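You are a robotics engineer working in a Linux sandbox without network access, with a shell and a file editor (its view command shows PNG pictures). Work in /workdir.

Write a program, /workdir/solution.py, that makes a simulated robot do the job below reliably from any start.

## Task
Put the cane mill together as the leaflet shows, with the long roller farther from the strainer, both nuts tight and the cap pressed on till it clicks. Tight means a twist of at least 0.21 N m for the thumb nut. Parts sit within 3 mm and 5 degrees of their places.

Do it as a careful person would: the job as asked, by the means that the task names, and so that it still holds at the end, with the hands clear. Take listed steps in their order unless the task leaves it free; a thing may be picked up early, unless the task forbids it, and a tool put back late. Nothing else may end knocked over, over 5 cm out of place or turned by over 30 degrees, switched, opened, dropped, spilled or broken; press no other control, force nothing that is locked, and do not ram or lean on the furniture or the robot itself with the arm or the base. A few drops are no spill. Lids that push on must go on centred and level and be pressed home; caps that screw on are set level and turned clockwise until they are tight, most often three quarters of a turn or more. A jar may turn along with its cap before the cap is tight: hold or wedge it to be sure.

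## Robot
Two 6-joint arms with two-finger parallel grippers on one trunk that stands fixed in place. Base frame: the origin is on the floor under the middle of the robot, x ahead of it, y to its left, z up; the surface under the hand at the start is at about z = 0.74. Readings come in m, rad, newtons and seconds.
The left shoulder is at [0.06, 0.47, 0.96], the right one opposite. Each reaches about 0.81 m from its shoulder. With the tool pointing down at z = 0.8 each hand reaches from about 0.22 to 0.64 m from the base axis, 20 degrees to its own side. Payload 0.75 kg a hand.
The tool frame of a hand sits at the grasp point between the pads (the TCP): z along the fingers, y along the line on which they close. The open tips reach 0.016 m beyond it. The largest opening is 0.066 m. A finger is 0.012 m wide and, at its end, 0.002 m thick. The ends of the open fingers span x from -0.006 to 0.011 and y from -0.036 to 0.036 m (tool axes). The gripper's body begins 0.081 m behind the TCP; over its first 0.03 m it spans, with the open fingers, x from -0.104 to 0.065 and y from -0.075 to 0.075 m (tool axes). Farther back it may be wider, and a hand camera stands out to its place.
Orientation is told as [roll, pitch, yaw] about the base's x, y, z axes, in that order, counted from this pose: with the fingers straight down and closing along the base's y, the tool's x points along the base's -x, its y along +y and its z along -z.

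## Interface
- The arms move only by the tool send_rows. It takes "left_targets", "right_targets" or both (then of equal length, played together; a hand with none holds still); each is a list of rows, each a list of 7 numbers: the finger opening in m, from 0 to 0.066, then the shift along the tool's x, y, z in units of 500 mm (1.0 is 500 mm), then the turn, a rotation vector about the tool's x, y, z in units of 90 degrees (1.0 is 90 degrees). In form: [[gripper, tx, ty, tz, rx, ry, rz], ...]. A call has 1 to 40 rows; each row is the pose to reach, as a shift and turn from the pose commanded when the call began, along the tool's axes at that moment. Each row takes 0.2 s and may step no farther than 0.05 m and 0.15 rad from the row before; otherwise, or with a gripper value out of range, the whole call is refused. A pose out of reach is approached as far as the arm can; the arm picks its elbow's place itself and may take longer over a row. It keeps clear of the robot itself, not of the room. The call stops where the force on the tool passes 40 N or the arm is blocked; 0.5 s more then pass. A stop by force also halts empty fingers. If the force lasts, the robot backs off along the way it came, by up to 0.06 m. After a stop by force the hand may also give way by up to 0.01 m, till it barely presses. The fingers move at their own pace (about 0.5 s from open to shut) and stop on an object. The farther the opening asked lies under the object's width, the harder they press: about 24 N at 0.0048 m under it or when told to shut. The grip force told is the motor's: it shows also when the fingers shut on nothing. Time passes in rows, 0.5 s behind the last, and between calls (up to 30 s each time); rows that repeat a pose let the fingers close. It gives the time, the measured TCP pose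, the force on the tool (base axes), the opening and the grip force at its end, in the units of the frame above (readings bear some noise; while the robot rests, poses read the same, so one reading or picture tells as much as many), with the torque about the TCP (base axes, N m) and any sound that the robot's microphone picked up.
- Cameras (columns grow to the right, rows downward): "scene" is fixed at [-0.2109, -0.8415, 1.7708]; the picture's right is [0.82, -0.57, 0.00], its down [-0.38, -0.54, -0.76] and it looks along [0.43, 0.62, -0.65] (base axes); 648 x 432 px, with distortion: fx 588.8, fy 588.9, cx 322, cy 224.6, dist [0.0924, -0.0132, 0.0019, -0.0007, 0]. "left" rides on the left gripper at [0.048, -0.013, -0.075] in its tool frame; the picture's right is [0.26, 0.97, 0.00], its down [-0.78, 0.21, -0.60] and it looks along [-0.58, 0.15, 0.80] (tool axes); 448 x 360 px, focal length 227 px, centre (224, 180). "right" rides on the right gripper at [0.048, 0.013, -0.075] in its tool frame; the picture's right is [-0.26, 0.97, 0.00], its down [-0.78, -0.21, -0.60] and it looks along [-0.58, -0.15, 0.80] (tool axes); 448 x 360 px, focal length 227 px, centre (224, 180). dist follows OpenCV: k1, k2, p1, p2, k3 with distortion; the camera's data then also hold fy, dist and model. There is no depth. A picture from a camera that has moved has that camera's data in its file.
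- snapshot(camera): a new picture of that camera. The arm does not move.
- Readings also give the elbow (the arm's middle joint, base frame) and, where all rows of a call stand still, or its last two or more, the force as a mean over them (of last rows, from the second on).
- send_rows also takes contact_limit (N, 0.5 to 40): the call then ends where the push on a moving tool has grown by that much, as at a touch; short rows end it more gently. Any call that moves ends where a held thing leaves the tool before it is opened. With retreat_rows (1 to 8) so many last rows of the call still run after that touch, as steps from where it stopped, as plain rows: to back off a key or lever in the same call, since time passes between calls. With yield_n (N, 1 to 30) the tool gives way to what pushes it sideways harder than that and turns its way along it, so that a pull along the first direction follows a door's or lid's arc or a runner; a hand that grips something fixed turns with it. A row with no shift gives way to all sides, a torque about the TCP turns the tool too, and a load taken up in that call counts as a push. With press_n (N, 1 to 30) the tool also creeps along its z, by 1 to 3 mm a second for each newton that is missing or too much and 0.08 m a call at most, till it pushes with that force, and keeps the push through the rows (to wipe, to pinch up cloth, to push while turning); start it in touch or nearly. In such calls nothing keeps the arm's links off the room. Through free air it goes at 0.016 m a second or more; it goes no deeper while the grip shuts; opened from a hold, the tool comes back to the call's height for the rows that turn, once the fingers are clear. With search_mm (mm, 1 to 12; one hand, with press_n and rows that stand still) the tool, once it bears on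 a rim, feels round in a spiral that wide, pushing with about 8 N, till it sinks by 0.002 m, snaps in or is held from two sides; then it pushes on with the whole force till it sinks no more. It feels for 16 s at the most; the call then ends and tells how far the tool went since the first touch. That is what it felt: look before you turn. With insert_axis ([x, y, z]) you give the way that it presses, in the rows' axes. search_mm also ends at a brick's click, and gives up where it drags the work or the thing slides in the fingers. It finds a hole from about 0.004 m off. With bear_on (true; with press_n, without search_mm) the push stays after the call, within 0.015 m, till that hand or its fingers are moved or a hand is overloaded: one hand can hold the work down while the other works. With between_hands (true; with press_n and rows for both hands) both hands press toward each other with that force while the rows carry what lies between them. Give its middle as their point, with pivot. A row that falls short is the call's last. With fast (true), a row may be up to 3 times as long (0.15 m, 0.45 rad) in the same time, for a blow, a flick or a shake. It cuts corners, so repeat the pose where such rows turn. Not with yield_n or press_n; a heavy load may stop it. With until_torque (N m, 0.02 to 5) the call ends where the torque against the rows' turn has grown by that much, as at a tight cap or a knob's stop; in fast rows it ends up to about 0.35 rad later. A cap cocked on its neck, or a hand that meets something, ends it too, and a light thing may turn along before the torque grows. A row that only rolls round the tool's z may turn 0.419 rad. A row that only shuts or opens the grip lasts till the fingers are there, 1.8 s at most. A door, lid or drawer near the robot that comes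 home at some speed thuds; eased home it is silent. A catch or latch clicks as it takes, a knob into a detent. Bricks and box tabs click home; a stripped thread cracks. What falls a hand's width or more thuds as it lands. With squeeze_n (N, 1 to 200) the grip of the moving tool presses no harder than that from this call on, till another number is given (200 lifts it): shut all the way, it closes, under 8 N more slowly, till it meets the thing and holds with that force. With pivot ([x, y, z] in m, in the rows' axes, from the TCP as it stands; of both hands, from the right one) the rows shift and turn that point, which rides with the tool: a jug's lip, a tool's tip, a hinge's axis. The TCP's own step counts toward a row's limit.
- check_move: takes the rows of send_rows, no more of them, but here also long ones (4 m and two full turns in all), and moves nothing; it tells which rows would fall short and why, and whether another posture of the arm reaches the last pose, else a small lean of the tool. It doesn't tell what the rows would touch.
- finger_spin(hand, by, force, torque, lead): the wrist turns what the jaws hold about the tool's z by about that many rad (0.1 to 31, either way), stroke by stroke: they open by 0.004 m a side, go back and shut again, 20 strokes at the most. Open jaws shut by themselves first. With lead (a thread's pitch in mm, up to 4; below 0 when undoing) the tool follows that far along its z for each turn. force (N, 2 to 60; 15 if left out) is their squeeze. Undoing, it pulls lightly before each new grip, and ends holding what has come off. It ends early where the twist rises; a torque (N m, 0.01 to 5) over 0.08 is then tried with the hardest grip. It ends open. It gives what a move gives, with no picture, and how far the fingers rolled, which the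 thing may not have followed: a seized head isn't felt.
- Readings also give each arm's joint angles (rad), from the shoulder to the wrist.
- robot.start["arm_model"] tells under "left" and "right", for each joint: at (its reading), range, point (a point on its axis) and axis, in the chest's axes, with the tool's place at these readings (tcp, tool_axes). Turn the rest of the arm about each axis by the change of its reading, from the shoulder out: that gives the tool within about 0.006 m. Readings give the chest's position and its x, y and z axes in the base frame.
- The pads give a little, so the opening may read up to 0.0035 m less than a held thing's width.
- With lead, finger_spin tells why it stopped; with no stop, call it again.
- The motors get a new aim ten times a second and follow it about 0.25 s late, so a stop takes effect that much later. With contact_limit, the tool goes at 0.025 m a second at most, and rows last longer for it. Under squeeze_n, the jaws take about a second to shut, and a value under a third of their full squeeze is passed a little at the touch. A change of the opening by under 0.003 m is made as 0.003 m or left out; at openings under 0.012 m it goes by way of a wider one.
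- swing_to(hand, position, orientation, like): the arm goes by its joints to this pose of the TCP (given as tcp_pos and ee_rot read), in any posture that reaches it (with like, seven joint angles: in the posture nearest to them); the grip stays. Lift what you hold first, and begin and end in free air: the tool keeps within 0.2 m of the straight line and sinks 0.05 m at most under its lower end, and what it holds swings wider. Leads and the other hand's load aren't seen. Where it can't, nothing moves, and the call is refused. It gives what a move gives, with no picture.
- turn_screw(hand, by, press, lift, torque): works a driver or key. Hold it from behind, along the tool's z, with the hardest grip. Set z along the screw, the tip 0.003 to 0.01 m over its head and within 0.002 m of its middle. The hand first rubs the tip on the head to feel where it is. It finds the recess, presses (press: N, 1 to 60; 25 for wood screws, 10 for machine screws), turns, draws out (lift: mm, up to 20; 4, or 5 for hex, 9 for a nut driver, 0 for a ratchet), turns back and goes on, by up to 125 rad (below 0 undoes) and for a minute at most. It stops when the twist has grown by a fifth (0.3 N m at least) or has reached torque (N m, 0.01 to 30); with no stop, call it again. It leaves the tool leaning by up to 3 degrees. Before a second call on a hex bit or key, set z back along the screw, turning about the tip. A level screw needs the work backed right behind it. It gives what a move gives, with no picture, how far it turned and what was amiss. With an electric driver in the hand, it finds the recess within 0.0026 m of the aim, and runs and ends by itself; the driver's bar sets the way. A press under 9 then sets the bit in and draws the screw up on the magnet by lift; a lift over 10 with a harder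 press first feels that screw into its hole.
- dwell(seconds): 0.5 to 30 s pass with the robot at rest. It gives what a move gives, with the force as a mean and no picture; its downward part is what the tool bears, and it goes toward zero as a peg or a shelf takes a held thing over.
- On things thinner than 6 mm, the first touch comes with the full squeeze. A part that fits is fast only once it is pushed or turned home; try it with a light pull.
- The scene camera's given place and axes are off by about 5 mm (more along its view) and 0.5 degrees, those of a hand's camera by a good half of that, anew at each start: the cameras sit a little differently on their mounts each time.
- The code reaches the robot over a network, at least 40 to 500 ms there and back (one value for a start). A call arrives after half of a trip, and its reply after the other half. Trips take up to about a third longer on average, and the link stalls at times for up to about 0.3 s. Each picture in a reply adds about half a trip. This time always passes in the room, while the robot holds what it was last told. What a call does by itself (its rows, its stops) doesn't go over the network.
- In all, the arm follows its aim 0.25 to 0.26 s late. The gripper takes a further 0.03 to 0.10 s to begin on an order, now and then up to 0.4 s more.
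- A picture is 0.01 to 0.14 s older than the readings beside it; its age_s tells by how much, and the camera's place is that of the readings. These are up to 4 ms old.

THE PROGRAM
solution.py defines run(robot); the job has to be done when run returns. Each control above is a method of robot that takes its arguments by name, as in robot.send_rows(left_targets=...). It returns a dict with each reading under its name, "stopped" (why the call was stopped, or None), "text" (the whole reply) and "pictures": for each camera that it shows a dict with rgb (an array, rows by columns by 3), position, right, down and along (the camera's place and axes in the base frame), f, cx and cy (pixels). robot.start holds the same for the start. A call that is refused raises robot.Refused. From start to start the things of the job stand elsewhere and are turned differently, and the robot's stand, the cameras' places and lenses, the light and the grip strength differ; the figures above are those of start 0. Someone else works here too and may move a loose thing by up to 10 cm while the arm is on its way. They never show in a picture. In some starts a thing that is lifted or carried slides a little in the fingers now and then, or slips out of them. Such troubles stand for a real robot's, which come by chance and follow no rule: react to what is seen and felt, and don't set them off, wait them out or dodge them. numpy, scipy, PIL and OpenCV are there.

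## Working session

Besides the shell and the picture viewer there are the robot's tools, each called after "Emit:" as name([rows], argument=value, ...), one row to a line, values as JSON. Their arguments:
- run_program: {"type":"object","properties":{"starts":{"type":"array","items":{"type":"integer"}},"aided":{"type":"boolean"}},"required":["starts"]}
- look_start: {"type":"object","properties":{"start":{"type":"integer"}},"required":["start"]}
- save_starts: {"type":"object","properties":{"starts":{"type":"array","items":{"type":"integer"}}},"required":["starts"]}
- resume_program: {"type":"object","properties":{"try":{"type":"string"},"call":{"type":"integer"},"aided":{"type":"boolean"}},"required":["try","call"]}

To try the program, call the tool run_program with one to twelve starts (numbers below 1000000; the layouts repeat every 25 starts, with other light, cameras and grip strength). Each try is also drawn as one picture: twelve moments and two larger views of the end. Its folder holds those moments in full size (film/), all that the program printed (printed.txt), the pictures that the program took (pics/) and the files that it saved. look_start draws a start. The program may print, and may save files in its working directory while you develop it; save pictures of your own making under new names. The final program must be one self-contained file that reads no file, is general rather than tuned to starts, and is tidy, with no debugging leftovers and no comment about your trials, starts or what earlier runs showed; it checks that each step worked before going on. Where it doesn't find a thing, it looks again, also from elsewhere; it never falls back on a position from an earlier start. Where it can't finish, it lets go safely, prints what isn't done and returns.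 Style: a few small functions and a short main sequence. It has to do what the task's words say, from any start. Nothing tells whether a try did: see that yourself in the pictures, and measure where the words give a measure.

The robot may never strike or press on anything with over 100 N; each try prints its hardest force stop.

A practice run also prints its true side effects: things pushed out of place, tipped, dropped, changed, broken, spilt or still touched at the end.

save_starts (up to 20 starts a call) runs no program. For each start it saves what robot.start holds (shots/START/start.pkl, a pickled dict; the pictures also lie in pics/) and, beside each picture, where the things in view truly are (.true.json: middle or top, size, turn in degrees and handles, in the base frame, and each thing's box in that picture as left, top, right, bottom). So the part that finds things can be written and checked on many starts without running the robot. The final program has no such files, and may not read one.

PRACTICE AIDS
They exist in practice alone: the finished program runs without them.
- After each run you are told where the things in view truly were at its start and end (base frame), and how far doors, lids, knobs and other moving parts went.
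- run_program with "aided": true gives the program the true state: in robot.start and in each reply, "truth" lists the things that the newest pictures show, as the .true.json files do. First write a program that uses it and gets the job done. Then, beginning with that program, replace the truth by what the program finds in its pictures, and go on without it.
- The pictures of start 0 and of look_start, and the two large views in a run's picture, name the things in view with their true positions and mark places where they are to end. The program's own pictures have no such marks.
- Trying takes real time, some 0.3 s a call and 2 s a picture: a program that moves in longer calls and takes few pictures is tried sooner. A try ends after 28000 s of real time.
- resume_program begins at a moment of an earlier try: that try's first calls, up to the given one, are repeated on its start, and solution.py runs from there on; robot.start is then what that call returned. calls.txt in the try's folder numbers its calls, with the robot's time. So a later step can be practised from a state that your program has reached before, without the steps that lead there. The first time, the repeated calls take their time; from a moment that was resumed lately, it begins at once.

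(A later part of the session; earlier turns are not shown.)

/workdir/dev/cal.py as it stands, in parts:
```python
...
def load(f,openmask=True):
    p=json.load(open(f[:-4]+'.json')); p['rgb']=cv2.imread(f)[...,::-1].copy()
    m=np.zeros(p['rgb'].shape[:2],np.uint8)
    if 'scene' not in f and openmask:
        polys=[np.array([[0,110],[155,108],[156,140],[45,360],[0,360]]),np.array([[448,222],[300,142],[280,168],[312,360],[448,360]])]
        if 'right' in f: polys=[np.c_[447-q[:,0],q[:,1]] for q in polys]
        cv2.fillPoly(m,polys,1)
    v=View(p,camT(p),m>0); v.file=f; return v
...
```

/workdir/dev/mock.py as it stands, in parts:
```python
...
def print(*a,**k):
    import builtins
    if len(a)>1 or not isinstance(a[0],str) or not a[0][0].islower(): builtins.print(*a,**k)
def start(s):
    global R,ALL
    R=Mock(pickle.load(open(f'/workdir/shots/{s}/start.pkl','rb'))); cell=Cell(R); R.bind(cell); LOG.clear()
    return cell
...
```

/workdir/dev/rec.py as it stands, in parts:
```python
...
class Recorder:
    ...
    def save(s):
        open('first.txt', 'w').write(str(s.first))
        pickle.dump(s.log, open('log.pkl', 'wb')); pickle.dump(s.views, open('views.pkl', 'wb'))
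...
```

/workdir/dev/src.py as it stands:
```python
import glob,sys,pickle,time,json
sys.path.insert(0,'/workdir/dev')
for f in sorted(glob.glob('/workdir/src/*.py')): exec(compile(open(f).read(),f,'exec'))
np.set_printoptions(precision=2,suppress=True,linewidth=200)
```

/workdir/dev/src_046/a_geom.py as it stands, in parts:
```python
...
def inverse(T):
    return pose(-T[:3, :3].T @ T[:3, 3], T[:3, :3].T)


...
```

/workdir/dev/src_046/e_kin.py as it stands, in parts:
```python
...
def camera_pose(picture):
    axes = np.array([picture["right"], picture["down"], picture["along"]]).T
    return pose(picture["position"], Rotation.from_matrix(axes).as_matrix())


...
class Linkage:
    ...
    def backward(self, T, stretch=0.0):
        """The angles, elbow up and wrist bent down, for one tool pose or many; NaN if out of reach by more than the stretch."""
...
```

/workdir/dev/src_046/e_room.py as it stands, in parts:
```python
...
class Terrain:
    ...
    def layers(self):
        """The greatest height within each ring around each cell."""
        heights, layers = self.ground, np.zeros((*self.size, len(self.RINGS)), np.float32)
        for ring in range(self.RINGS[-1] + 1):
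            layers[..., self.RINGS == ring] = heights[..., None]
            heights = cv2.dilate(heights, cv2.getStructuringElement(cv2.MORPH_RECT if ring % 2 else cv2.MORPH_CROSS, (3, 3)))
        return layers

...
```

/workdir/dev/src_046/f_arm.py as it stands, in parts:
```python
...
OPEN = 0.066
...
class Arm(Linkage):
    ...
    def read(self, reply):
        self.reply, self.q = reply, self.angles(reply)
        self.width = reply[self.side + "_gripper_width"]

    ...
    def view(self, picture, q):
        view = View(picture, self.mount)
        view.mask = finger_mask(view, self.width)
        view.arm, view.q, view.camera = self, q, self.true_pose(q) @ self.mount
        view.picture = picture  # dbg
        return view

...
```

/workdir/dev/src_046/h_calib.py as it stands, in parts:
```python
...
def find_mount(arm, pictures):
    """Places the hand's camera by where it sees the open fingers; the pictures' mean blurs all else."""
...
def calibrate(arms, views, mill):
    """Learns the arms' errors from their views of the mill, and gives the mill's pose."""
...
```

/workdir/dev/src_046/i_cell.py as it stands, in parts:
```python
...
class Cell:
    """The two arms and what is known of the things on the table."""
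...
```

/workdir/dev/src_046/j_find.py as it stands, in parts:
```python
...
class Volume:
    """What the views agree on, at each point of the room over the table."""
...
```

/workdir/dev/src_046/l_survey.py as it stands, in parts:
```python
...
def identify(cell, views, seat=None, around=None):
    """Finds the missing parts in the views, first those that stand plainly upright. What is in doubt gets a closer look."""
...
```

View /workdir/runs/046_start200/film.png

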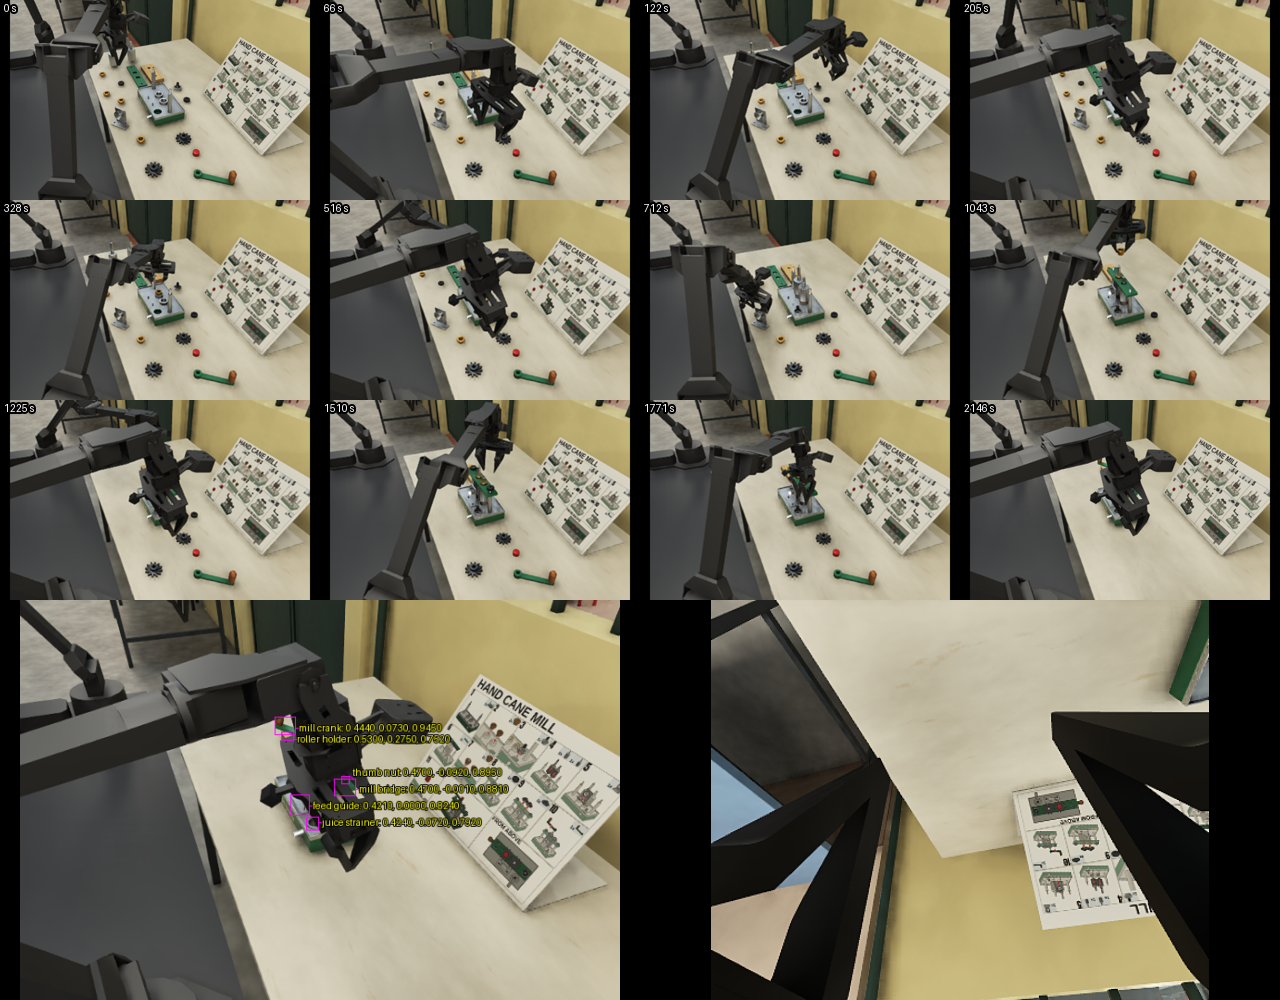

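```bash
cd /workdir && cat src/l_survey.py src/j_find.py
```

```text
# ---------------------------------------------------------------- taking stock

# Where each hand looks over the table from: its reach (m), its heading toward the middle, its tilt and its spin (degrees).
LOOKOUTS = [(0.27, 12, -5, 0), (0.27, 52, -5, 0), (0.38, 70, 3, 0), (0.38, 44, 3, 0), (0.38, 16, 3, 0), (0.5, 28, 10, 0), (0.5, 54, 14, 0),
            (0.65, 56, 33, 170), (0.65, 34, 33, 170), (0.65, 10, 33, 170)]
# Views of one place: the distance (m), the heading against the straight way, the least tilt and the spin (rad).
MILL_VIEWS = [(0.3, 0.7, 0.25, 0.5), (0.27, 0, 0.3, 1), (0.26, 0, 0.45, 0), (0.27, 0, 0.3, -1), (0.3, -0.7, 0.25, -0.5), (0.36, 0, 0.6, 0)]
STEEP_VIEWS = [(0.26, 0.9, 0, 0), (0.26, 0, -0.3, 0), (0.26, -0.9, 0, 0), (0.26, -0.2, 0.1, 1.5), (0.26, 0, 0.1, 2.8)]
PLAINEST = ["bridge", "crank", "gear", "bush", "cap", "strainer", SHORT, LONG, "guide", "nut"]


def tour(cell, arm, tools):
    """Takes a picture from each tool pose, keeping above all that may stand on the table."""
    cell.use(arm)
    terrain, shots = Terrain([STAND, UNKNOWN] + cell.fixtures + cell.shapes()), []
    for T in tools:
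        with contextlib.suppress(Setback):
            cell.travel(arm, T, terrain, rungs=RUNGS)
        shots.append(arm.snapshot())
    if arm.mount is arm.given_mount:
        find_mount(arm, [picture for picture, _ in shots])
    return [arm.view(*shot) for shot in shots]


def look_round(cell, arm):
    tools, inward, swerve = [], -np.sign(arm.shoulder[1]), cell.dice.uniform(-0.15, 0.15) * (cell.mill is not None or cell.setbacks > 0)
    for reach, *angles in LOOKOUTS:
        heading, tilt, spin = np.radians(angles) * [inward, 1, inward] + [swerve, 0, 0]
        tools.append(pose(arm.shoulder * [1, 1, 0] + about(2, heading) @ [reach, 0, 1.03], aimed(heading, tilt) @ about(2, spin)))
    return tour(cell, arm, tools)


def look_closely(cell, arm, target, choices):
    terrain, (x, y, _), tools = Terrain([UNKNOWN] + cell.fixtures + cell.shapes()), arm.outward(pose(target)), []
    for distance, heading, tilt, spin in choices:
        axes = aimed(np.full(10, np.arctan2(y, x) + heading), tilt + 0.1 * np.arange(10)) @ about(2, spin)
        options = np.array([pose(target - R @ apply(arm.mount, unit(np.array([0, -0.3, 1])) * distance), R) for R in axes])
        options = raised(options, np.maximum(0.045 - terrain.clearance(options, gripper_balls(OPEN)), 0))
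        tools += list(options[arm.ease(arm.backward(options)) > 0.4][:1])
    return tour(cell, arm, tools)


def nearest_arms(cell, place):
    return sorted(cell.arms, key=lambda arm: np.linalg.norm(place - arm.shoulder) - 0.08 * (arm is cell.busy))


def find_bearings(cell):
    """Finds the mill and learns the arms' errors from it. Gives the views taken."""
    rounds = [look_round(cell, arm) for arm in cell.arms]
    mill, found = max(map(find_mill, rounds), key=lambda sight: sight[1])
    P('mill seen', mm(mill[:2, 3]), mm(yaw_of(mill)), found)  # dbg
    if found < 0.4:
        raise Setback("the mill is nowhere to be seen")
    views = sum(rounds + [look_closely(cell, arm, apply(mill, 0.05 * UP), MILL_VIEWS) for arm in cell.arms[::-1]], [])
    cell.mill = calibrate(cell.arms, views, mill)
    return views


def unexplained(cell, views):
    """The room as the views show it, with all known things faded."""
    volume = Volume(views, max(edge_points(shape)[:, 2].max() for shape in cell.shapes()) - TABLE_Z + 0.02)
    for shape, kind in zip(cell.shapes(), ["base"] + [part.kind for part in cell.parts]):
        volume.explain(shape, PAINT.get(kind, "steel"))
    if cell.table is None:
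        cell.fixtures, free = find_fixtures(volume, cell.mill)
        cell.table = free[np.min([np.linalg.norm(free - arm.shoulder[:2], axis=1) for arm in cell.arms], 0) < 0.82]
    for shape in cell.fixtures + [HANDLE.at(part.pose) for part in cell.parts if part.kind == "crank"]:
        volume.explain(shape, "bronze")
    return volume


def near_misses(kind, goal):
    """How a part may sit that was let go over its seat: in it, on it or, if it is a roller, cocked."""
    leans = [tilt * np.r_[side, 0] for tilt in (0.1, 0.2, 0.3) for side in polygon(12) if kind in ROLLERS]
    return [goal, raised(goal, 0.008)] + [moved(goal, 0.007 * UP, lean) for lean in leans]


def identify(cell, views, seat=None, around=None):
    """Finds the missing parts in the views, first those that stand plainly upright. What is in doubt gets a closer look."""
    volume = unexplained(cell, views)
    cell.rollers_told &= not set(ROLLERS) <= set(cell.missing())

    def find(room, kind, fallen, place, radius):
        places = cell.table if place is None else cell.table[np.linalg.norm(cell.table - place[:2], axis=1) < radius]
        hints = near_misses(kind, cell.goals(seat)[0]) if seat and seat.kind == kind else []
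        return find_part(room, SHORT if kind == LONG and not cell.rollers_told else kind, cell.terrain(), sum(cell.shapes(), Shape()), places, fallen, hints)

    for fallen, least in ((False, 0.58), (False, 0.48), (True, 0.48), (True, 0.48)):
        for kind in sorted(cell.missing(), key=lambda kind: (fallen and kind not in ROLLERS, PLAINEST.index(kind))):
            T, found = find(volume, kind, fallen, around, 0.22)
            P(' found', kind, fallen, 'f %.2f' % found, mm(T[:3, 3]), round(np.degrees(tilt_of(T))))  # dbg
            if found > (0.3 if fallen else least):
                volume.explain(SHAPES[kind].at(T), PAINT.get(kind, "steel"))
            if fallen and 0.3 < found < 0.6:
                middle = edge_points(SHAPES[kind].at(T)).mean(0)
                closer = unexplained(cell, best_views(views, T, 3) + look_closely(cell, nearest_arms(cell, middle)[0], middle, STEEP_VIEWS))
                T, found, before = *find(closer, kind, True, middle, 0.06), found
                found = max(found, before * (np.linalg.norm(edge_points(SHAPES[kind].at(T)).mean(0) - middle) < 0.008))
                P('  closer', 'f %.2f' % found, mm(T[:3, 3]), round(np.degrees(tilt_of(T))))  # dbg
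            if found > least - max(FAINTNESS.get(kind, 0), min(0.03 * cell.setbacks, 0.09)) * fallen:
                cell.parts.append(Part(kind, T, fallen or kind in cell.tumbled))
    if not cell.rollers_told and len(both := cell.loose(LONG) + cell.loose(SHORT)) == 2:
        long = longest([part.pose for part in both], views, BASE.at(cell.mill))
        both[long].kind, both[1 - long].kind, cell.rollers_told = LONG, SHORT, True


def survey(cell):
    views = find_bearings(cell)
    cell.first_place = cell.mill[:3, 3]
    identify(cell, views)
    if cell.missing():
        identify(cell, sum((look_round(cell, arm) for arm in cell.arms), views[-12:]))
    places = np.array([part.pose[:2, 3] for part in cell.parts] + [cell.mill[:2, 3]])
    cell.area = np.maximum(places.min(0), [0.25, -0.5]), np.minimum(places.max(0), [0.67, 0.5])


def recheck(cell, views, place):
    """Follows the mill if it has moved, and forgets the loose parts near a place that are no longer there."""
    assembly, doubt = cell.assembly(), [0.004, 0.004, 0.001, 0.002, 0.002, 0.02]
    T, found, count = fit(assembly, cell.mill, best_views(views, cell.mill, 3), doubt, search=8)
    if count > 200 and found < 0.5 and (sight := find_mill(views))[1] > 0.45:
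        anew = fit(assembly, sight[0], best_views(views, sight[0], 3), doubt, search=8)
        T, found, count = anew if anew[1] > found + 0.05 else (T, found, count)
    P(' recheck mill', mm(difference(T, cell.mill)), 'f %.2f' % found, count)  # dbg
    if count > 400 and found > 0.4 and np.linalg.norm(difference(T, cell.mill) / np.repeat([0.003, 0.02], 3)) > 1:
        change = pose([*T[:2, 3], TABLE_Z], yaw=yaw_of(T)) @ inverse(cell.mill)
        cell.mill = change @ cell.mill
        for part in cell.parts:
            part.pose = change @ part.pose if part.seat else part.pose
    for part in [part for part in cell.parts if not part.seat and np.linalg.norm((part.pose[:3, 3] - place)[:2]) < 0.12]:
        others = sum(cell.shapes(part), Shape())
        _, found, count = fit(SHAPES[part.kind], part.pose, best_views(views, part.pose, 3, others), [0.003] * 3 + [0.02] * 3, others, search=4)
        if count > 60 and found < 0.35:
            P(' gone', part.kind, found)  # dbg
            cell.parts.remove(part)


def look_about(cell, place, seat=None):
    """Brings what is known up to date near a place."""
    views, place = [], np.r_[place[:2], min(cell.terrain().heights(place[None])[0], TABLE_Z + 0.08)]
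    for arm in nearest_arms(cell, place):
        views += look_closely(cell, arm, place, STEEP_VIEWS)
        if len(views) > 2:
            recheck(cell, views, place)
            if cell.missing():
                identify(cell, views, seat, place)
            if not cell.missing():
                return


# ---------------------------------------------------------------- finding things in many pictures at once

# Means and spreads of lightness, red over green, yellow over blue (logarithms against the table's) and of roughness.
COLOURS = {"table": [(-0.05, 0.005, 0.015, 0.1), (0.1, 0.025, 0.04, 0.2)],
           "steel": [(-0.4, -0.025, -0.05, 0.5), (0.3, 0.035, 0.075, 0.35)],
           "black": [(-1.5, -0.05, -0.12, 0.6), (0.4, 0.04, 0.06, 0.4)],
           "green": [(-0.9, -0.65, -0.11, 0.5), (0.4, 0.2, 0.07, 0.5)],
           "red": [(-0.75, 1.0, 0.45, 0.5), (0.35, 0.3, 0.17, 0.5)],
           "bronze": [(-0.6, 0.22, 0.55, 0.5), (0.5, 0.12, 0.22, 0.5)]}
PAINT = {"bridge": "green", "crank": "green", "gear": "black", "nut": "black", "bush": "bronze", "cap": "red"}
COMPACT = ("bush", "strainer", "nut", "gear", "cap")
LOOKS_ALIKE = {"guide": 2 * np.pi, "crank": 2 * np.pi, "bridge": np.pi, "gear": np.pi / 2}
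OVERHEAD = View({"rgb": np.zeros((480, 480, 3), np.uint8), "f": 1000, "cx": 240, "cy": 240}, pose(UP, np.diag([1, -1, -1])))


def traits(view):
    """Each pixel's share in the colours and the way its edge would run if level, weighted by how steeply it looks down."""
    flat = np.float32((np.stack(np.meshgrid(*map(np.arange, view.mask.shape[::-1])), -1) - view.centre) / view.focal)
    rays = np.float32(np.dstack([flat, np.ones(view.mask.shape)]) @ view.camera[:3, :3].T)
    weight = np.maximum(-unit(rays)[..., 2], 0) ** 4 * ~view.mask / (view.eye[2] - TABLE_Z) ** 2
    ground = view.eye + rays * (TABLE_Z - view.eye[2]) / np.minimum(rays[..., 2:], -1e-3)
    rgb = cv2.GaussianBlur(view.rgb.astype(np.float32), (0, 0), 0.6) + 4
    dx, dy = (slope * SLOPE_UNIT for slope in view.slopes)
    energy = np.sum(dx * dx + dy * dy, -1)
    rough = cv2.GaussianBlur(energy / (energy + 0.04 ** 2), (0, 0), 1.5)
    samples = rgb[(weight > 0) & (rough < 0.3) & (np.abs(ground[..., 0] - 0.5) < 0.2) & (np.abs(ground[..., 1]) < 0.48)]
    if len(samples) < 3000:
        samples, weight = rgb.reshape(-1, 3), 0 * weight
    warmth = samples[:, 0] - samples[:, 2]
    tints = np.log(rgb / np.median(samples[warmth >= np.median(warmth)], 0)) @ [[1 / 3, 1, 0.5], [1 / 3, -1, 0.5], [1 / 3, 0, -1]]
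    shares = np.dstack([(1 + np.sum(((np.dstack([tints, rough]) - mean) / spread) ** 2, -1) / 6) ** -5 / np.prod(spread)
                        for mean, spread in COLOURS.values()])
    right, down, along = view.camera[0, :3] + 1j * view.camera[1, :3]
    doubled = np.sum((dx * (right - flat[..., :1] * along) + dy * (down - flat[..., 1:] * along)) ** 2, -1)
    doubled *= energy / (energy + 0.07 ** 2) / (np.abs(doubled) + 1e-12)
    layers = np.concatenate([shares / shares.sum(-1, keepdims=True), np.dstack([doubled.real, doubled.imag, np.ones_like(weight)])], -1, dtype=np.float32)
    return cv2.pyrDown(layers * np.float32(500 * np.minimum(weight, 60))[..., None]).astype(np.int16)


def inner_points(shape, count):
    """Points spread through a shape's solids."""
    corners = edge_points(shape)
    points = np.random.default_rng(0).uniform(corners.min(0), corners.max(0), (30 * count, 3))
    inside = np.any(np.all(np.c_[points, np.ones(len(points))] @ shape.solids.transpose(0, 2, 1) < -0.0005, 2), 0)
    return points[inside][:count]


def attitudes(shape, tilts, sides=1, period=2 * np.pi):
    """Rotations in families: a shape tilted (degrees) to so many sides, each with the yaws to try; on end they repeat by the period."""
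    radius = np.linalg.norm(np.ptp(edge_points(shape), axis=0)) / 2
    return [(about(1, np.radians(tilt)) @ about(2, 2 * np.pi * side / sides), np.arange(0, 2 * np.pi if tilt % 180 else period, 0.01 / radius))
            for tilt in tilts for side in range(sides if tilt % 180 else 1)]


class Volume:
    """What the views agree on, at each point of the room over the table."""
    CELL, CORNER, SIZE = np.array([3, 3, 4]) * MM, np.array([0.13, -0.66, TABLE_Z]), (240, 440)

    def __init__(self, views, height):
        self.views, images = views, [traits(view) for view in views]
        self.layers = np.zeros((len(COLOURS) + 2, *self.SIZE, int(height / self.CELL[2]) + 1), np.int8)
        for level in range(self.layers.shape[-1]):
            total = np.zeros((*self.SIZE, len(self.layers) + 1), np.float32)
            for view, image in zip(views, images):
                plane = np.c_[[0, self.CELL[1], 0], [self.CELL[0], 0, 0], self.CORNER + level * self.CELL * UP - view.eye]
                matrix = np.diag([0.5, 0.5, 1]) @ view.lens @ view.camera[:3, :3].T @ plane
                total += cv2.warpPerspective(image, matrix, self.SIZE[::-1], flags=cv2.INTER_LINEAR | cv2.WARP_INVERSE_MAP)
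            self.layers[..., level] = np.moveaxis(100 * total[..., :-1] / (total[..., -1:] + 150), -1, 0)
        bare = cv2.morphologyEx((self.layers[0, ..., 0] > 50).astype(np.uint8), cv2.MORPH_OPEN, np.ones((9, 9), np.uint8))
        border = max(cv2.findContours(bare, cv2.RETR_EXTERNAL, cv2.CHAIN_APPROX_SIMPLE)[0], key=cv2.contourArea)
        self.table = np.argwhere(cv2.fillConvexPoly(np.zeros_like(bare), cv2.convexHull(border), 1)) * self.CELL[:2] + self.CORNER[:2]

    def read(self, layer, places, offsets):
        """A layer's values (0 to 1) at each offset (columns) from each place (rows)."""
        cells, steps = (np.rint(points / self.CELL).astype(np.int32) for points in (places - self.CORNER, offsets))
        _, _, width, height = self.layers.shape
        columns = ((cells[:, 0] * width + cells[:, 1]) * height)[:, None] + (steps[:, 0] * width + steps[:, 1]) * height
        return np.take(self.layers[layer], columns + np.clip(cells[:, 2:] + steps[:, 2], 0, height - 1), mode="clip") * np.float32(0.01)

    def explain(self, shape, colour):
        """Fades a colour around a thing that accounts for it."""
        corners = np.rint((edge_points(shape) - self.CORNER) / self.CELL).astype(np.int32)[:, 1::-1]
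        area = cv2.fillConvexPoly(np.zeros(self.SIZE, np.uint8), cv2.convexHull(corners.copy()), 1)
        self.layers[list(COLOURS).index(colour), cv2.dilate(area, np.ones((7, 7), np.uint8)) > 0] //= 3

    def search(self, shape, colour, families, terrain, count, places, painted=None):
        """The likeliest poses, best first, of a shape that rests on the terrain. It has the colour all over or in a painted part."""
        layer, body = list(COLOURS).index(colour), inner_points(painted or shape, 40)
        middle, hull, found = body.mean(0), load_balls(shape)[:, :3], []
        places = np.c_[places, terrain.heights(places)]
        paint = self.read(layer, places, np.outer(np.arange(4, 40, 8) * MM, UP)).max(1)
        coarse = np.all(np.rint((places - self.CORNER) / self.CELL)[:, :2] % 2 == 0, 1)
        places = places[(paint > 0.25) & (coarse | (len(families) == 1))]
        for tilted, yaws in families:
            feet = (hull - middle) @ tilted.T
            feet = feet[np.argsort(feet[:, 2])][::1 + len(feet) // 80]
            T = pose(-tilted @ middle - feet[0] * UP, tilted)
            edges, normals, _ = outline(shape.at(T), OVERHEAD, spacing=4)
            edges, normals = edges[::1 + len(edges) // 70], normals[::1 + len(edges) // 70] @ [1, -1j]
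            for R in about(2, yaws):
                at = np.c_[places[:, :2], terrain.rest(places, (feet - feet[0] * UP) @ R.T)]
                paint = self.read(layer, at, apply(T, body) @ R.T).mean(1)
                at, paint = at[paint > 0.2], paint[paint > 0.2]
                doubled = (normals * (R[0, 0] + 1j * R[1, 0])) ** 2 / len(edges)
                scores = paint * (0.15 * paint + self.read(-2, at, edges @ R.T) @ doubled.real + self.read(-1, at, edges @ R.T) @ doubled.imag)
                found += [(scores[i], pose(at[i], R) @ T) for i in peaks(at, scores, count)]
        ends = np.array([apply(T, [hull.min(0), hull.max(0)]).ravel() for _, T in found])
        return [found[i] for i in peaks(ends, np.array([score for score, _ in found]), count, 0.03)]


def best_views(views, T, count, others=Shape()):
    """The views that show most of a place, from nearest and steepest."""
    points = T[:3, 3] + np.r_[np.c_[0.025 * polygon(6), np.zeros(6)], [0.03 * UP]]

    def worth(view):
        sight = view.eye - T[:3, 3]
        shown = view.shows(view.project(points)) & ~hidden(others.solids, view.eye, points)
        return shown.mean() ** 2 * (sight @ view.camera[:3, 2] < 0) * sight[2] / (sight @ sight)
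    return sorted(views, key=worth)[-count:]


def find_mill(views):
    """Where one arm's views show the mill, and how well it fits there."""
    volume = Volume(views, 0.06)
    guesses = volume.search(BASE, "steel", attitudes(BASE, [0]), Terrain([]), 8, volume.table[::3])
    fits = [fit(BASE, T, [view], [0.01] * 3 + [0.05] * 3, search=15, reaches=(8, 6, 4, 2))
            for _, T in guesses for view in best_views(views, T, 2)]
    T, found, _ = max(fits, key=lambda result: result[1] * min(result[2], 150), default=(pose(), 0, 0))
    return pose([*T[:2, 3], TABLE_Z], yaw=yaw_of(T)), found


def find_fixtures(volume, mill):
    """The leaflet, which stands behind the mill, and the rollers' holder."""
    ground, fixtures = Terrain([BASE.at(mill)]), []
    behind = volume.table[volume.table[:, 0] > mill[0, 3] + 0.1]
    for score, T in volume.search(LEAFLET_FOOT, "steel", [(np.eye(3), np.arange(-0.6, 0.6, 0.03))], ground, 1, behind):
        fixtures += [LEAFLET.at(T)] * int(score > 0.12)
    free = volume.table[Terrain(fixtures).heights(volume.table) < TABLE_Z + 0.035]
    for score, T in volume.search(HOLDER, "bronze", attitudes(HOLDER, [0], period=np.pi), ground, 1, free):
        fixtures += [HOLDER.at(T)] * int(score > 0.25)
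    return fixtures, free


HINT_SWAY = 0.03
TUMBLES = [about(2, yaw) @ about(1, tilt) for tilt, count in ((0, 1), (1, 6), (np.pi / 2, 10), (2.1, 6), (np.pi, 1))
           for yaw in np.arange(count) * 2 * np.pi / count]


def find_part(volume, kind, terrain, others, places, fallen, hints=()):
    """Where a part of this kind shows best, upright or also fallen, and how well it fits there."""
    middle = inner_points(SHAPES[kind], 40).mean(0)
    shape, sides = SHAPES[kind].at(pose(-middle)), 4 if kind in ("guide", "bridge", "crank") else 1
    painted = CRANK_ARM.at(pose(-middle)) if kind == "crank" else None

    def match(score, guess, sway):
        views = best_views(volume.views, guess, 5, others)
        T, found, count = fit(shape, guess, views, [0.006, 0.006, 0.003, sway, sway, 0.15], others, search=4, reaches=(4, 3, 2))
        sights = [unit(view.eye - T[:3, 3]) for view in views if len(outline(shape.at(T), view, others)[0]) >= 8]
        parallax = np.ptp(sights, axis=0).max() if sights else 0
        found *= min(1, count / 60, 0.3 + 2.5 * parallax) * (1 if sway == HINT_SWAY else terrain.bears(shape.at(T)))
        return found * score ** 0.25 * (1 - sway), score, T, found

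    matches = [(0, 0, pose(), 0)] + [match(0.3, T @ pose(middle), HINT_SWAY) for T in hints]
    for tilts, sway, count in [([0], 0.01, 6), (range(60, 121, 10) if kind in ROLLERS else range(15, 181, 15), 0.15, 14)][:1 + fallen]:
        families = attitudes(shape, tilts, sides, LOOKS_ALIKE.get(kind, 0.01))
        matches += [match(score, T, sway) for score, T in volume.search(shape, PAINT.get(kind, "steel"), families, terrain, count, places, painted)]
    if fallen and kind in COMPACT:
        merits, scores, poses, _ = map(np.array, zip(*matches))
        for best, R in itertools.product(peaks(poses[:, :3, 3], merits, 3), TUMBLES):
            height = terrain.rest(poses[[best], :3, 3], load_balls(shape)[:, :3] @ R.T)[0]
            matches.append(match(scores[best], pose([*poses[best, :2, 3], height], R), 0.15))
    if fallen and kind in ROLLERS:
        matches += [match(score, T @ pose(-middle) @ end_for_end(kind) @ pose(middle), 0.15)
                    for _, score, T, _ in sorted(matches, key=lambda result: result[0])[-2:]]
    find_part.matches = [(m[0], m[2] @ pose(-middle), m[3]) for m in matches]  # dbg
    *_, T, found = max(matches, key=lambda result: result[0])
    flip = about(0, np.pi * (kind == "bridge" and T[2, 2] < 0))
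    return T @ pose(rotation=flip) @ pose(-middle), found


def longest(rollers, views, others):
    """Which of these rollers' poses shows the long one's shaft best."""
    end = loft(square(5.1), [(1, 128), (1, 144.7)]) + PIN
    return np.argmax([fit(end, T, best_views(views, T @ pose(0.13 * UP), 5, others), [0.002] * 3 + [0.01, 0.01, 0.3], others, search=2)[1]
                      for T in rollers])
```

```bash
cd /workdir && cat dev/rp.py | head -40; cat dev/mont.py | head -20; cat runs/046_start204/pics/004_left.json; ls runs/046_start204/pics/*.png | sed 's/.*\///' | sort -n | head -60 | tr '\n' ' '; cat src/h_calib.py | head -75
```

```text
exec(open('/workdir/dev/zoom.py').read()); exec(open('/workdir/dev/ck.py').read().split('\n',1)[1]); exec(open('/workdir/dev/world.py').read())
from PIL import Image
@functools.cache
def log(run): return pickle.load(open(f'/workdir/runs/{run}/log.pkl','rb'))
def first_of(run): return int(open(f'/workdir/runs/{run}/first.txt').read())
def cks(run): return sorted(int(f.split('_')[-1][:-4]) for f in glob.glob(f'/workdir/runs/{run}/ck_*.pkl'))
def cell_at(run,call): return ck(run,max([n for n in cks(run) if n<=call] or cks(run)[:1]))
def views_of(run,cell,a,b):
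    out=[]; f0=first_of(run)
    for n,(name,kw,r) in enumerate(log(run),f0):
        if 'left_tcp_pos' in r: last=r
        if name=='snapshot' and a<=n<=b:
            arm=cell.arms[kw['camera']=='right']; arm.read(last); p=dict(r['pictures'][kw['camera']]); p['rgb']=np.array(Image.open(picfile(run,n)).convert('RGB'))
            v=arm.view(p,arm.sharpened(arm.q,camera_pose(p)@inverse(arm.given_mount))); v.call=n; out.append(v)
    return out
def truths(run,a,b):
    T={}
    for n,(name,kw,r) in enumerate(log(run),first_of(run)):
        if a<=n<=b:
            for t in r.get('truth') or []: T[t['name'],tuple(np.round(np.array(t['centre'])/.006))]=t
    return list(T.values())
def judge(part,tr):
    c=apply(part.pose,np.array(MIDDLE[part.kind])*MM); T=[t for t in tr if NAMES.get(t['name'])==part.kind]
    if not T: return part.kind[:5]+':?'
    t=min(T,key=lambda t:np.linalg.norm(c-t['centre'])); a=np.degrees(tilt_of(part.pose))
    return '%s:%.0f'%(part.kind[:5],1e3*np.linalg.norm(c-t['centre']))+('(t%.0f/%d)'%(a,t['tilt']) if a>4 or t['tilt']>4 else '')
import sys,glob
from PIL import Image,ImageDraw
def mont(files,out,cols=3,scale=1.5,rot=True,crop=None):
    ims=[]
    for p in files:
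        a=Image.open(p).convert('RGB')
        if crop: a=a.crop(crop)
        if rot and 'scene' not in p: a=a.rotate(180)
        a=a.resize((int(a.width*scale),int(a.height*scale)),Image.BICUBIC)
        ImageDraw.Draw(a).text((3,3),p.split('/')[-1],fill=(255,0,255)); ims.append(a)
    w=max(a.width for a in ims);h=max(a.height for a in ims)
    im=Image.new('RGB',(w*cols,h*((len(ims)+cols-1)//cols)))
    for i,a in enumerate(ims): im.paste(a,((i%cols)*w,(i//cols)*h))
    im.save(out)
if __name__=='__main__':
    d=glob.glob(f'runs/{sys.argv[1]}*')[0]; cols=int(sys.argv[2]); sc=float(sys.argv[3])
    fs=[f for a in sys.argv[4:] for f in sorted(glob.glob(f'{d}/pics/{a}*.png'))]
    mont(fs,'v/a.png',cols,sc)
{"position": [0.2791, 0.4112, 1.1111], "right": [-0.0491, 0.9988, 0.0078], "down": [0.8444, 0.0373, 0.5345], "along": [0.5335, 0.0328, -0.8451], "f": 227.0, "cx": 224.0, "cy": 180.0, "age_s": 0.021}000_left.png 000_right.png 000_scene.png 004_left.png 006_left.png 009_left.png 011_left.png 014_left.png 016_left.png 019_left.png 023_left.png 026_left.png 028_left.png 034_right.png 036_right.png 039_right.png 041_right.png 044_right.png 046_right.png 049_right.png 053_right.png 056_right.png 058_right.png 062_right.png 066_right.png 070_right.png 074_right.png 077_right.png 080_right.png 084_left.png 088_left.png 091_left.png 095_left.png 097_left.png 100_left.png 104_right.png 108_right.png 111_right.png 115_right.png 118_right.png 123_right.png 127_right.png 130_right.png 133_right.png 137_right.png 142_right.png 145_right.png 149_right.png 152_right.png 155_right.png 160_right.png 163_right.png 167_right.png 172_right.png 175_right.png 178_right.png 183_left.png 185_left.png 187_left.png 189_left.png 

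# ---------------------------------------------------------------- learning the arms' errors

ERROR_SPREAD = np.r_[np.full(6, 0.04), np.full(4, 0.02)]
SIGHTING_SPREAD = np.repeat([0.0005, 0.002], 3)
MILL_MIDDLE = pose([0, 0, 0.06])


def finger_edges(opening):
    lines = np.array([[[8.6, 0.2, 16], [-1.2, 0.15, 16]], [[8.6, 1.2, 16], [14.9, 14.9, -15]],
                      [[-1.2, 0.15, 16], [-15.5, 4, -25]]]) * MM + [0, opening / 2, 0]
    lines = np.r_[lines, lines * [1, -1, 1]]
    return Shape(np.concatenate([lines, np.tile([UP, -UP], (len(lines), 1, 1))], 1))


def find_mount(arm, pictures):
    """Places the hand's camera by where it sees the open fingers; the pictures' mean blurs all else."""
    view = View({**pictures[0], "rgb": np.mean([picture["rgb"] for picture in pictures], 0)}, arm.given_mount)
    edges, doubt = finger_edges(OPEN), [0.005] * 3 + [0.004] * 3
    fits = [fit(edges, pose(unit(view.eye) * depth), [view], doubt, search=20, reaches=(6, 4, 2)) for depth in np.arange(-15, 16, 3) * MM]
    T, found, _ = fit(edges, max(fits, key=lambda result: result[1])[0], [view], doubt, reaches=(2,))
    arm.mount = inverse(T) @ arm.given_mount
    return found


def sighting(view, mill, search):
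    """The mill's pose in a camera's frame, and a matrix that weighs a misfit of it; None if it shows poorly."""
    doubt = np.repeat([0.005, 0.015], 3) * (1 + search / 12)
    T, found, count = max((fit(BASE, moved(mill, turn=view.camera[:3, 2] * roll), [view], doubt, search=search, reaches=(8, 6, 4, 2)[search == 0:])
                           for roll in ((-0.06, 0, 0.06) if search > 20 else (0,))), key=lambda result: result[1])
    if found < 0.4 or count < 80:
        return None
    points, normals, _ = outline(BASE.at(T), view)
    J = np.einsum("ni,nij->nj", normals, pixel_jacobian(view, points, (T @ MILL_MIDDLE)[:3, 3])) / 2
    spread = np.linalg.inv(J.T @ J + np.eye(6)) + np.diag(SIGHTING_SPREAD ** 2)
    return view.arm, view.q, inverse(view.camera) @ T, np.linalg.inv(np.linalg.cholesky(spread))


def adjust(arms, sightings, mill):
    """Sets the arms' errors so that their sightings agree on the mill's pose, and gives that pose."""
    prior = 1 / np.r_[ERROR_SPREAD, ERROR_SPREAD, 0.05, 0.05, 0.05] ** 2
    for tolerance in np.geomspace(60, 3, 7):
        H, g = np.diag(prior), -prior * np.r_[arms[0].errors, arms[1].errors, 0, 0, 0]
        for arm, q, seen, weights in sightings:
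            T = arm.true_pose(q) @ arm.mount @ seen @ MILL_MIDDLE
            joints = arm.jacobian(q + arm.misreading(q), (arm.mount @ seen @ MILL_MIDDLE)[:3, 3])
            J, first = np.zeros((6, 23)), 10 * arms.index(arm)
            J[:, first:first + 10] = np.c_[joints, (joints * arm.loads(q))[:, 1:5]]
            J[[0, 1, 5], [20, 21, 22]] = -1
            J, gap = weights @ J, weights @ difference(mill @ MILL_MIDDLE, T)
            trust = 1 / (1 + gap @ gap / tolerance ** 2)
            H, g = H + trust * J.T @ J, g + trust * J.T @ gap
        step = np.linalg.solve(H, g)
        arms[0].errors, arms[1].errors = arms[0].errors + step[:10], arms[1].errors + step[10:20]
        mill = moved(mill, [*step[20:22], 0], UP * step[22])
    return mill


def calibrate(arms, views, mill):
    """Learns the arms' errors from their views of the mill, and gives the mill's pose."""
    for search in (42, 10, 0):
        sightings = list(filter(None, (sighting(view, mill, search) for view in views)))
        mill = adjust(arms, sightings, mill)
        P('calib', len(sightings), 'rms', np.round([np.median(np.linalg.norm([w @ difference(mill @ MILL_MIDDLE, a.true_pose(q) @ a.mount @ z @ MILL_MIDDLE) for a, q, z, w in sightings if a is b], axis=1)) for b in arms], 1), mm(mill[:2, 3]))  # dbg
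        for view in views:
            view.camera = view.arm.true_pose(view.q) @ view.arm.mount
    if any(sum(seen[0] is arm for seen in sightings) < 4 for arm in arms):
        raise Setback("the mill does not show well enough")
    return mill
```

Emit:
save_starts(starts=[204,207])

```text
shots/204: start.pkl, pics/000_scene.true.json, pics/000_right.true.json, pics/000_left.true.json
shots/207: start.pkl, pics/000_scene.true.json, pics/000_right.true.json, pics/000_left.true.json
```

```bash
cd /workdir && cat > dev/fr.py <<'EOF'
# offline views from the pictures of a try without logs
import pickle,glob,json,os,sys
from PIL import Image
exec(open('/workdir/dev/src.py').read())
exec(open('/workdir/dev/cal.py').read().split("from scipy.optimize import least_squares")[1])
np.set_printoptions(precision=1,suppress=True,linewidth=200)
def P(*a): print(*a)
def mm(d): return np.round(np.asarray(d)*1e3,1)
def note(*a): pass
def truth(*a): pass
class Fake: pass
def shots_of(run,a,b):
    out=[]
    for f in sorted(glob.glob(f'/workdir/runs/{run}/pics/*.png'),key=lambda f:int(os.path.basename(f).split('_')[0])):
        n,side=os.path.basename(f)[:-4].split('_')
        if a<=int(n)<=b and int(n):
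            p=json.load(open(f[:-4]+'.json')); p['rgb']=np.array(Image.open(f).convert('RGB')); p['n']=int(n); p['side']=side; out.append(p)
    return out
def cell_of(start):
    r=Fake(); r.start=pickle.load(open(f'/workdir/shots/{start}/start.pkl','rb')); return Cell(r)
def views_from(cell,shots,width=OPEN):
    out=[]
    for p in shots:
        arm=cell.arms[p['side']=='right']; arm.width=width; arm.q=arm.backward(camera_pose(p)@inverse(arm.given_mount)); v=arm.view(p,arm.q); v.call=p['n']; out.append(v)
    return out
def bearings(run,start):
    cell=cell_of(start); S=shots_of(run,0,120)[:32]
    for arm,s in zip(cell.arms,(S[:10],S[10:20])): print('mount',find_mount(arm,s))
    V=views_from(cell,S); mill,found=max(map(find_mill,(V[:10],V[10:20])),key=lambda s:s[1]); cell.mill=calibrate(cell.arms,V,mill)
    return cell,V
EOF
cat > dev/t25.py <<'EOF'
exec(open('/workdir/dev/fr.py').read())
cell,V=bearings('046_start204',204); print([v.call for v in V]); print([mm(a.errors) for a in cell.arms])
look_closely=lambda *a:[]
identify(cell,V)
pickle.dump((cell.mill,[(a.mount,a.errors) for a in cell.arms]),open('/tmp/c204.pkl','wb'))
EOF
python dev/t25.py; python dev/mont.py 046_start204 4 1.1 000_left 004 006 009 011 014 016 019 023 026 028 000_scene
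```

```text
mount 0.9380943403882094
mount 0.9435303415104118
calib 28 rms [1.7 0.9] [471.3   0.7]
calib 28 rms [1.7 0.8] [471.3   0.8]
calib 28 rms [1.7 0.7] [471.3   0.8]
[4, 6, 9, 11, 14, 16, 19, 23, 26, 28, 34, 36, 39, 41, 44, 46, 49, 53, 56, 58, 62, 66, 70, 74, 77, 80, 84, 88, 91, 95, 97, 100]
[array([ -0. ,  -1.7,   8.9,   6.4, -15.2, -38.3,   2.1,  -4. ,  -2. ,  -7. ]), array([ 12.4,   6.7,   1.2, -27.7, -18. , -11.5,  -5.2,  -4.2,  -0.3,  -7.2])]
 found bridge False f 0.52 [393.5 227.1 739.4] 0
 found crank False f 0.74 [ 495.5 -335.4  739.7] 0
 found gear False f 0.70 [ 525.1 -437.8  738.9] 0
 found gear False f 0.63 [628.6  -9.3 739.7] 0
 found bush False f 0.81 [ 421.9 -212.1  739.5] 0
 found bush False f 0.80 [ 563.5 -159.4  739.5] 0
 found bush False f 0.21 [ 834.8 -645.1  741.5] 0
 found bush False f 0.21 [ 834.8 -645.1  741.5] 0
 found cap False f 0.88 [ 402.  -263.3  739.4] 0
 found strainer False f 0.76 [ 308.8 -261.7  740.7] 0
 found short roller False f 0.21 [ 308.  -642.1  736.7] 0
 found long roller False f 0.21 [ 308.  -642.1  736.7] 0
 found guide False f 0.68 [304.2 130.  740. ] 0
 found nut False f 0.79 [264.   23.8 739.9] 0
 found nut False f 0.80 [ 656.4 -244.7  739.1] 0
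 found bridge False f 0.52 [393.5 227.1 739.4] 0
 found bush False f 0.21 [ 834.8 -645.1  741.5] 0
 found bush False f 0.21 [ 834.8 -645.1  741.5] 0
 found short roller False f 0.21 [ 308.  -642.1  736.7] 0
 found long roller False f 0.21 [ 308.  -642.1  736.7] 0
 found short roller True f 0.33 [ 706.7 -156.4  779.9] 94
  closer f 0.34 [ 686.7 -209.4  822. ] 119
 found long roller True f 0.26 [ 287.7 -670.9  749.2] 56
 found bush True f 0.33 [ 583.8 -651.5  763.4] 129
  closer f 0.41 [ 583.9 -652.4  762.1] 120
 found bush True f 0.35 [ 634.8 -645.8  762.7] 152
  closer f 0.43 [ 583.7 -651.7  762.6] 119
 found short roller True f 0.26 [ 287.7 -670.9  749.2] 56
 found long roller True f 0.26 [ 287.7 -670.9  749.2] 56
 found bush True f 0.34 [ 839.5 -652.5  762.9] 126
  closer f 0.40 [ 833.7 -652.3  763.4] 127
 found bush True f 0.33 [ 770.7 -654.3  758. ] 93
  closer f 0.31 [ 796.3 -633.8  756.3] 91
```

View /workdir/v/a.png

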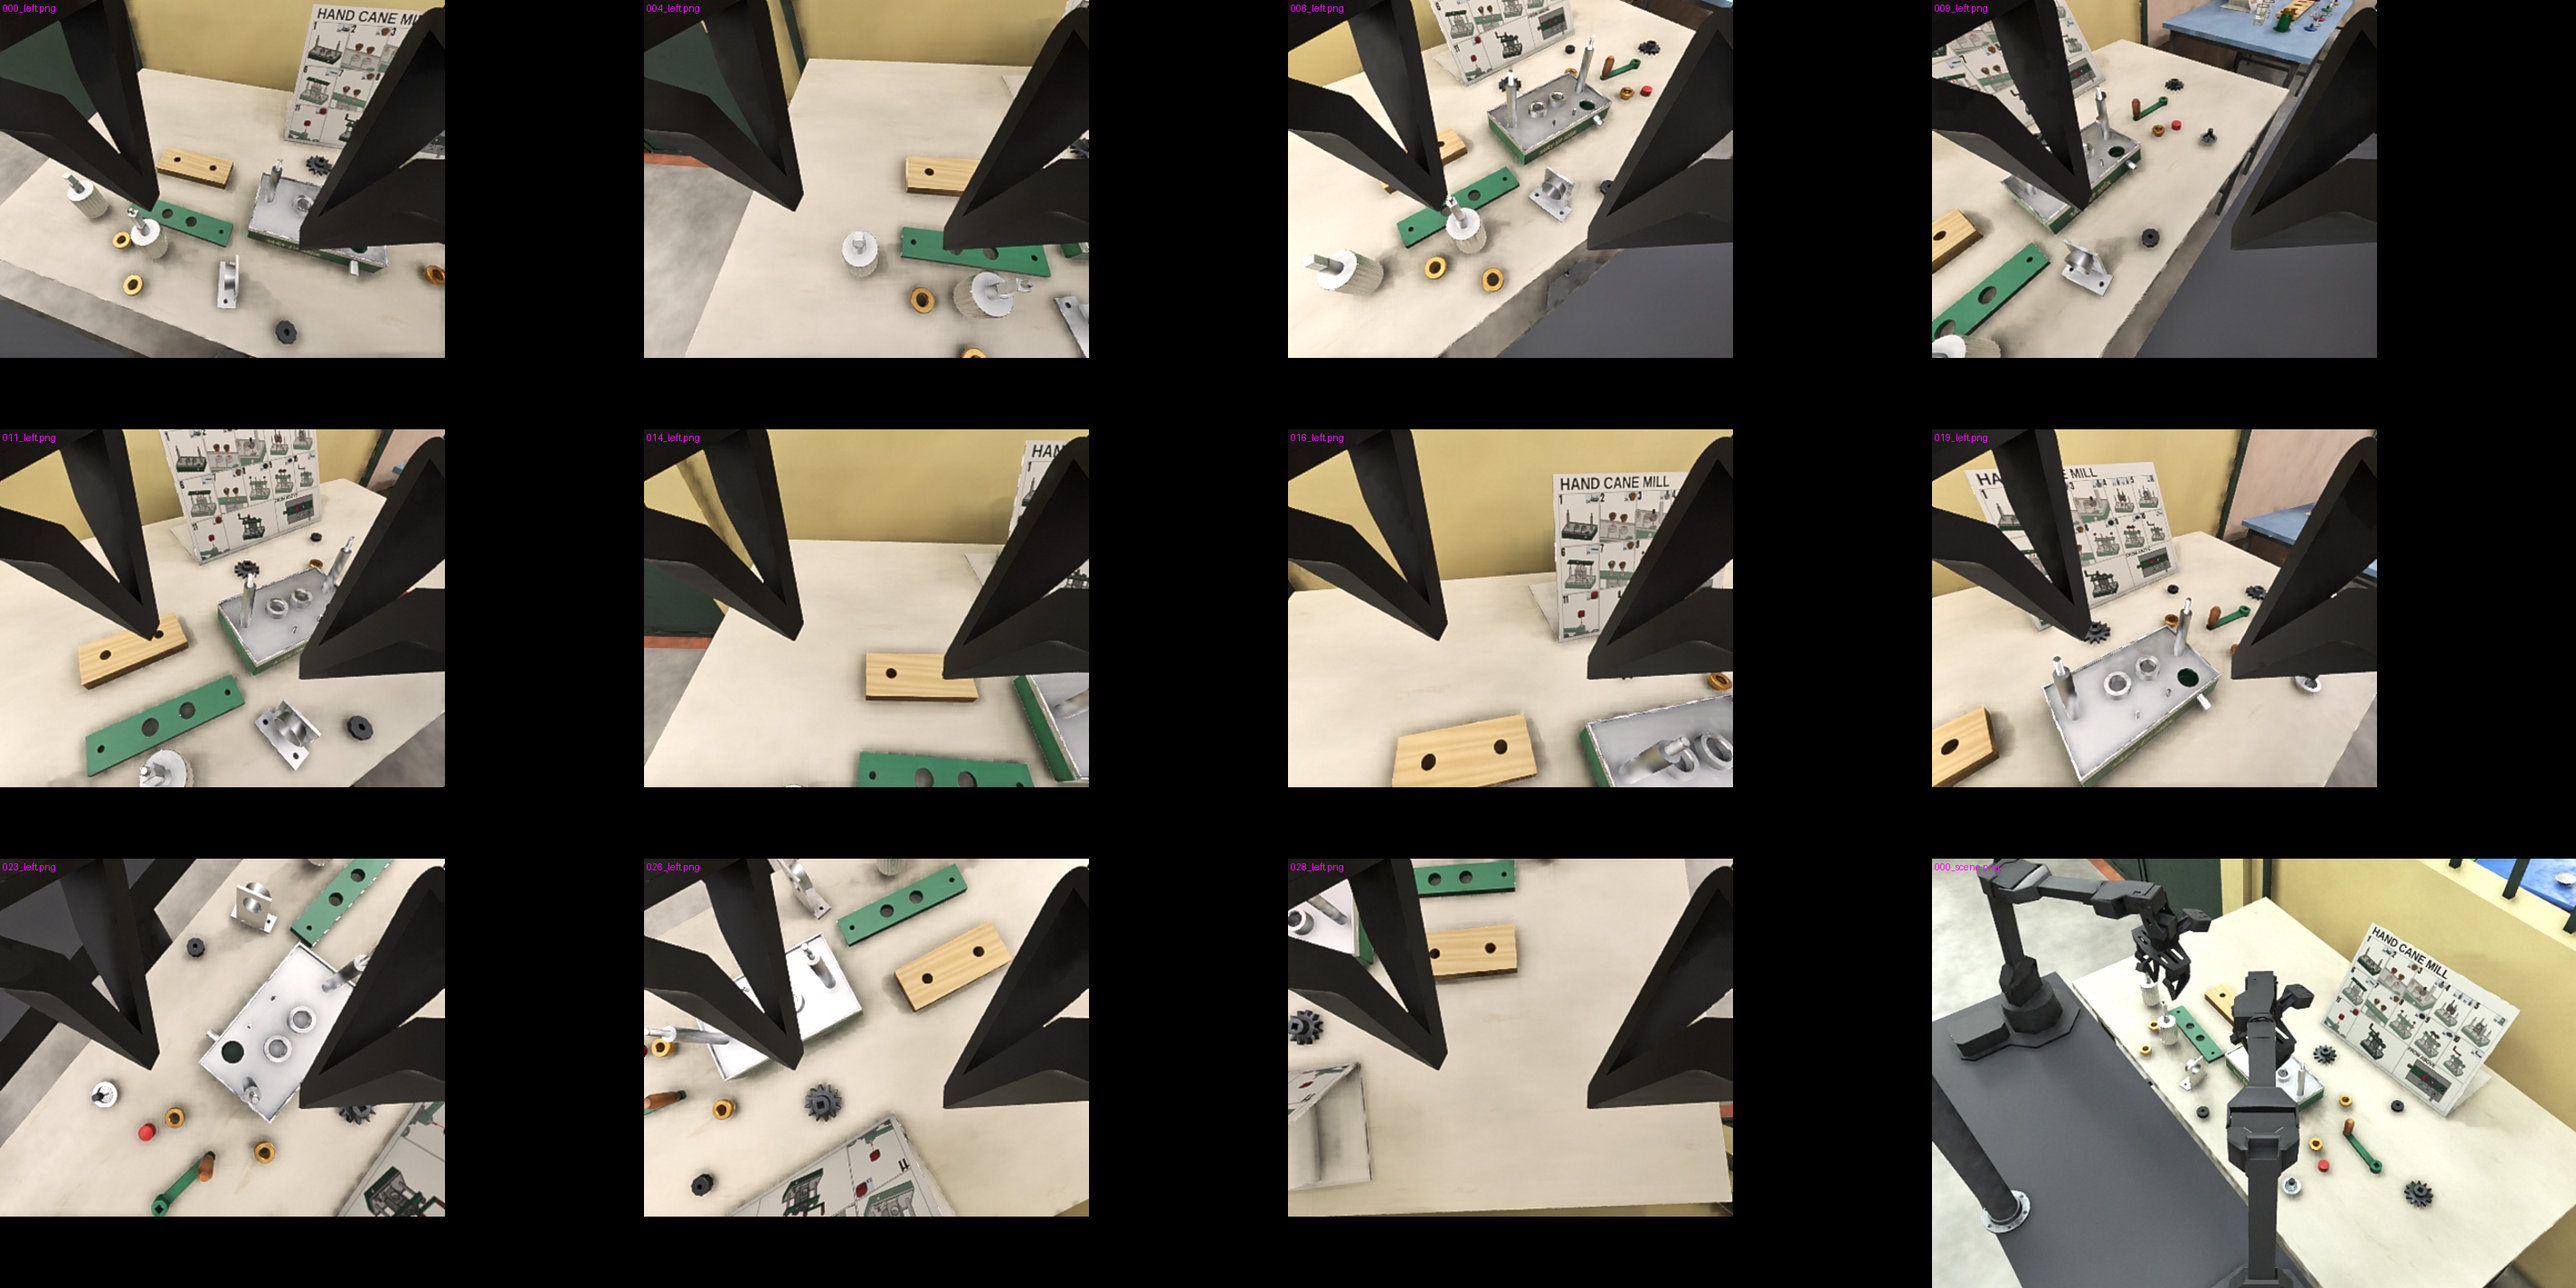

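```bash
cd /workdir && cat > dev/t26.py <<'EOF'
exec(open('/workdir/dev/fr.py').read())
cell=cell_of(204); cell.mill,A=pickle.load(open('/tmp/c204.pkl','rb'))
for a,(m,e) in zip(cell.arms,A): a.mount,a.errors=m,e
V=views_from(cell,shots_of('046_start204',0,120)[:32])
v=Volume(V,.02); g=np.uint8(np.clip(v.layers[0,...,0],0,100)*2.5); im=np.dstack([g,g,g]); ij=np.rint((v.table-v.CORNER[:2])/.003).astype(int); im[ij[:,0],ij[:,1],2]//=2
print(v.table.min(0),v.table.max(0))
Image.fromarray(im[::-1,::-1]).resize((880,480)).save('v/a.png')
EOF
python dev/t26.py
```

```text
[ 0.2 -0.6] [0.8 0.3]
```

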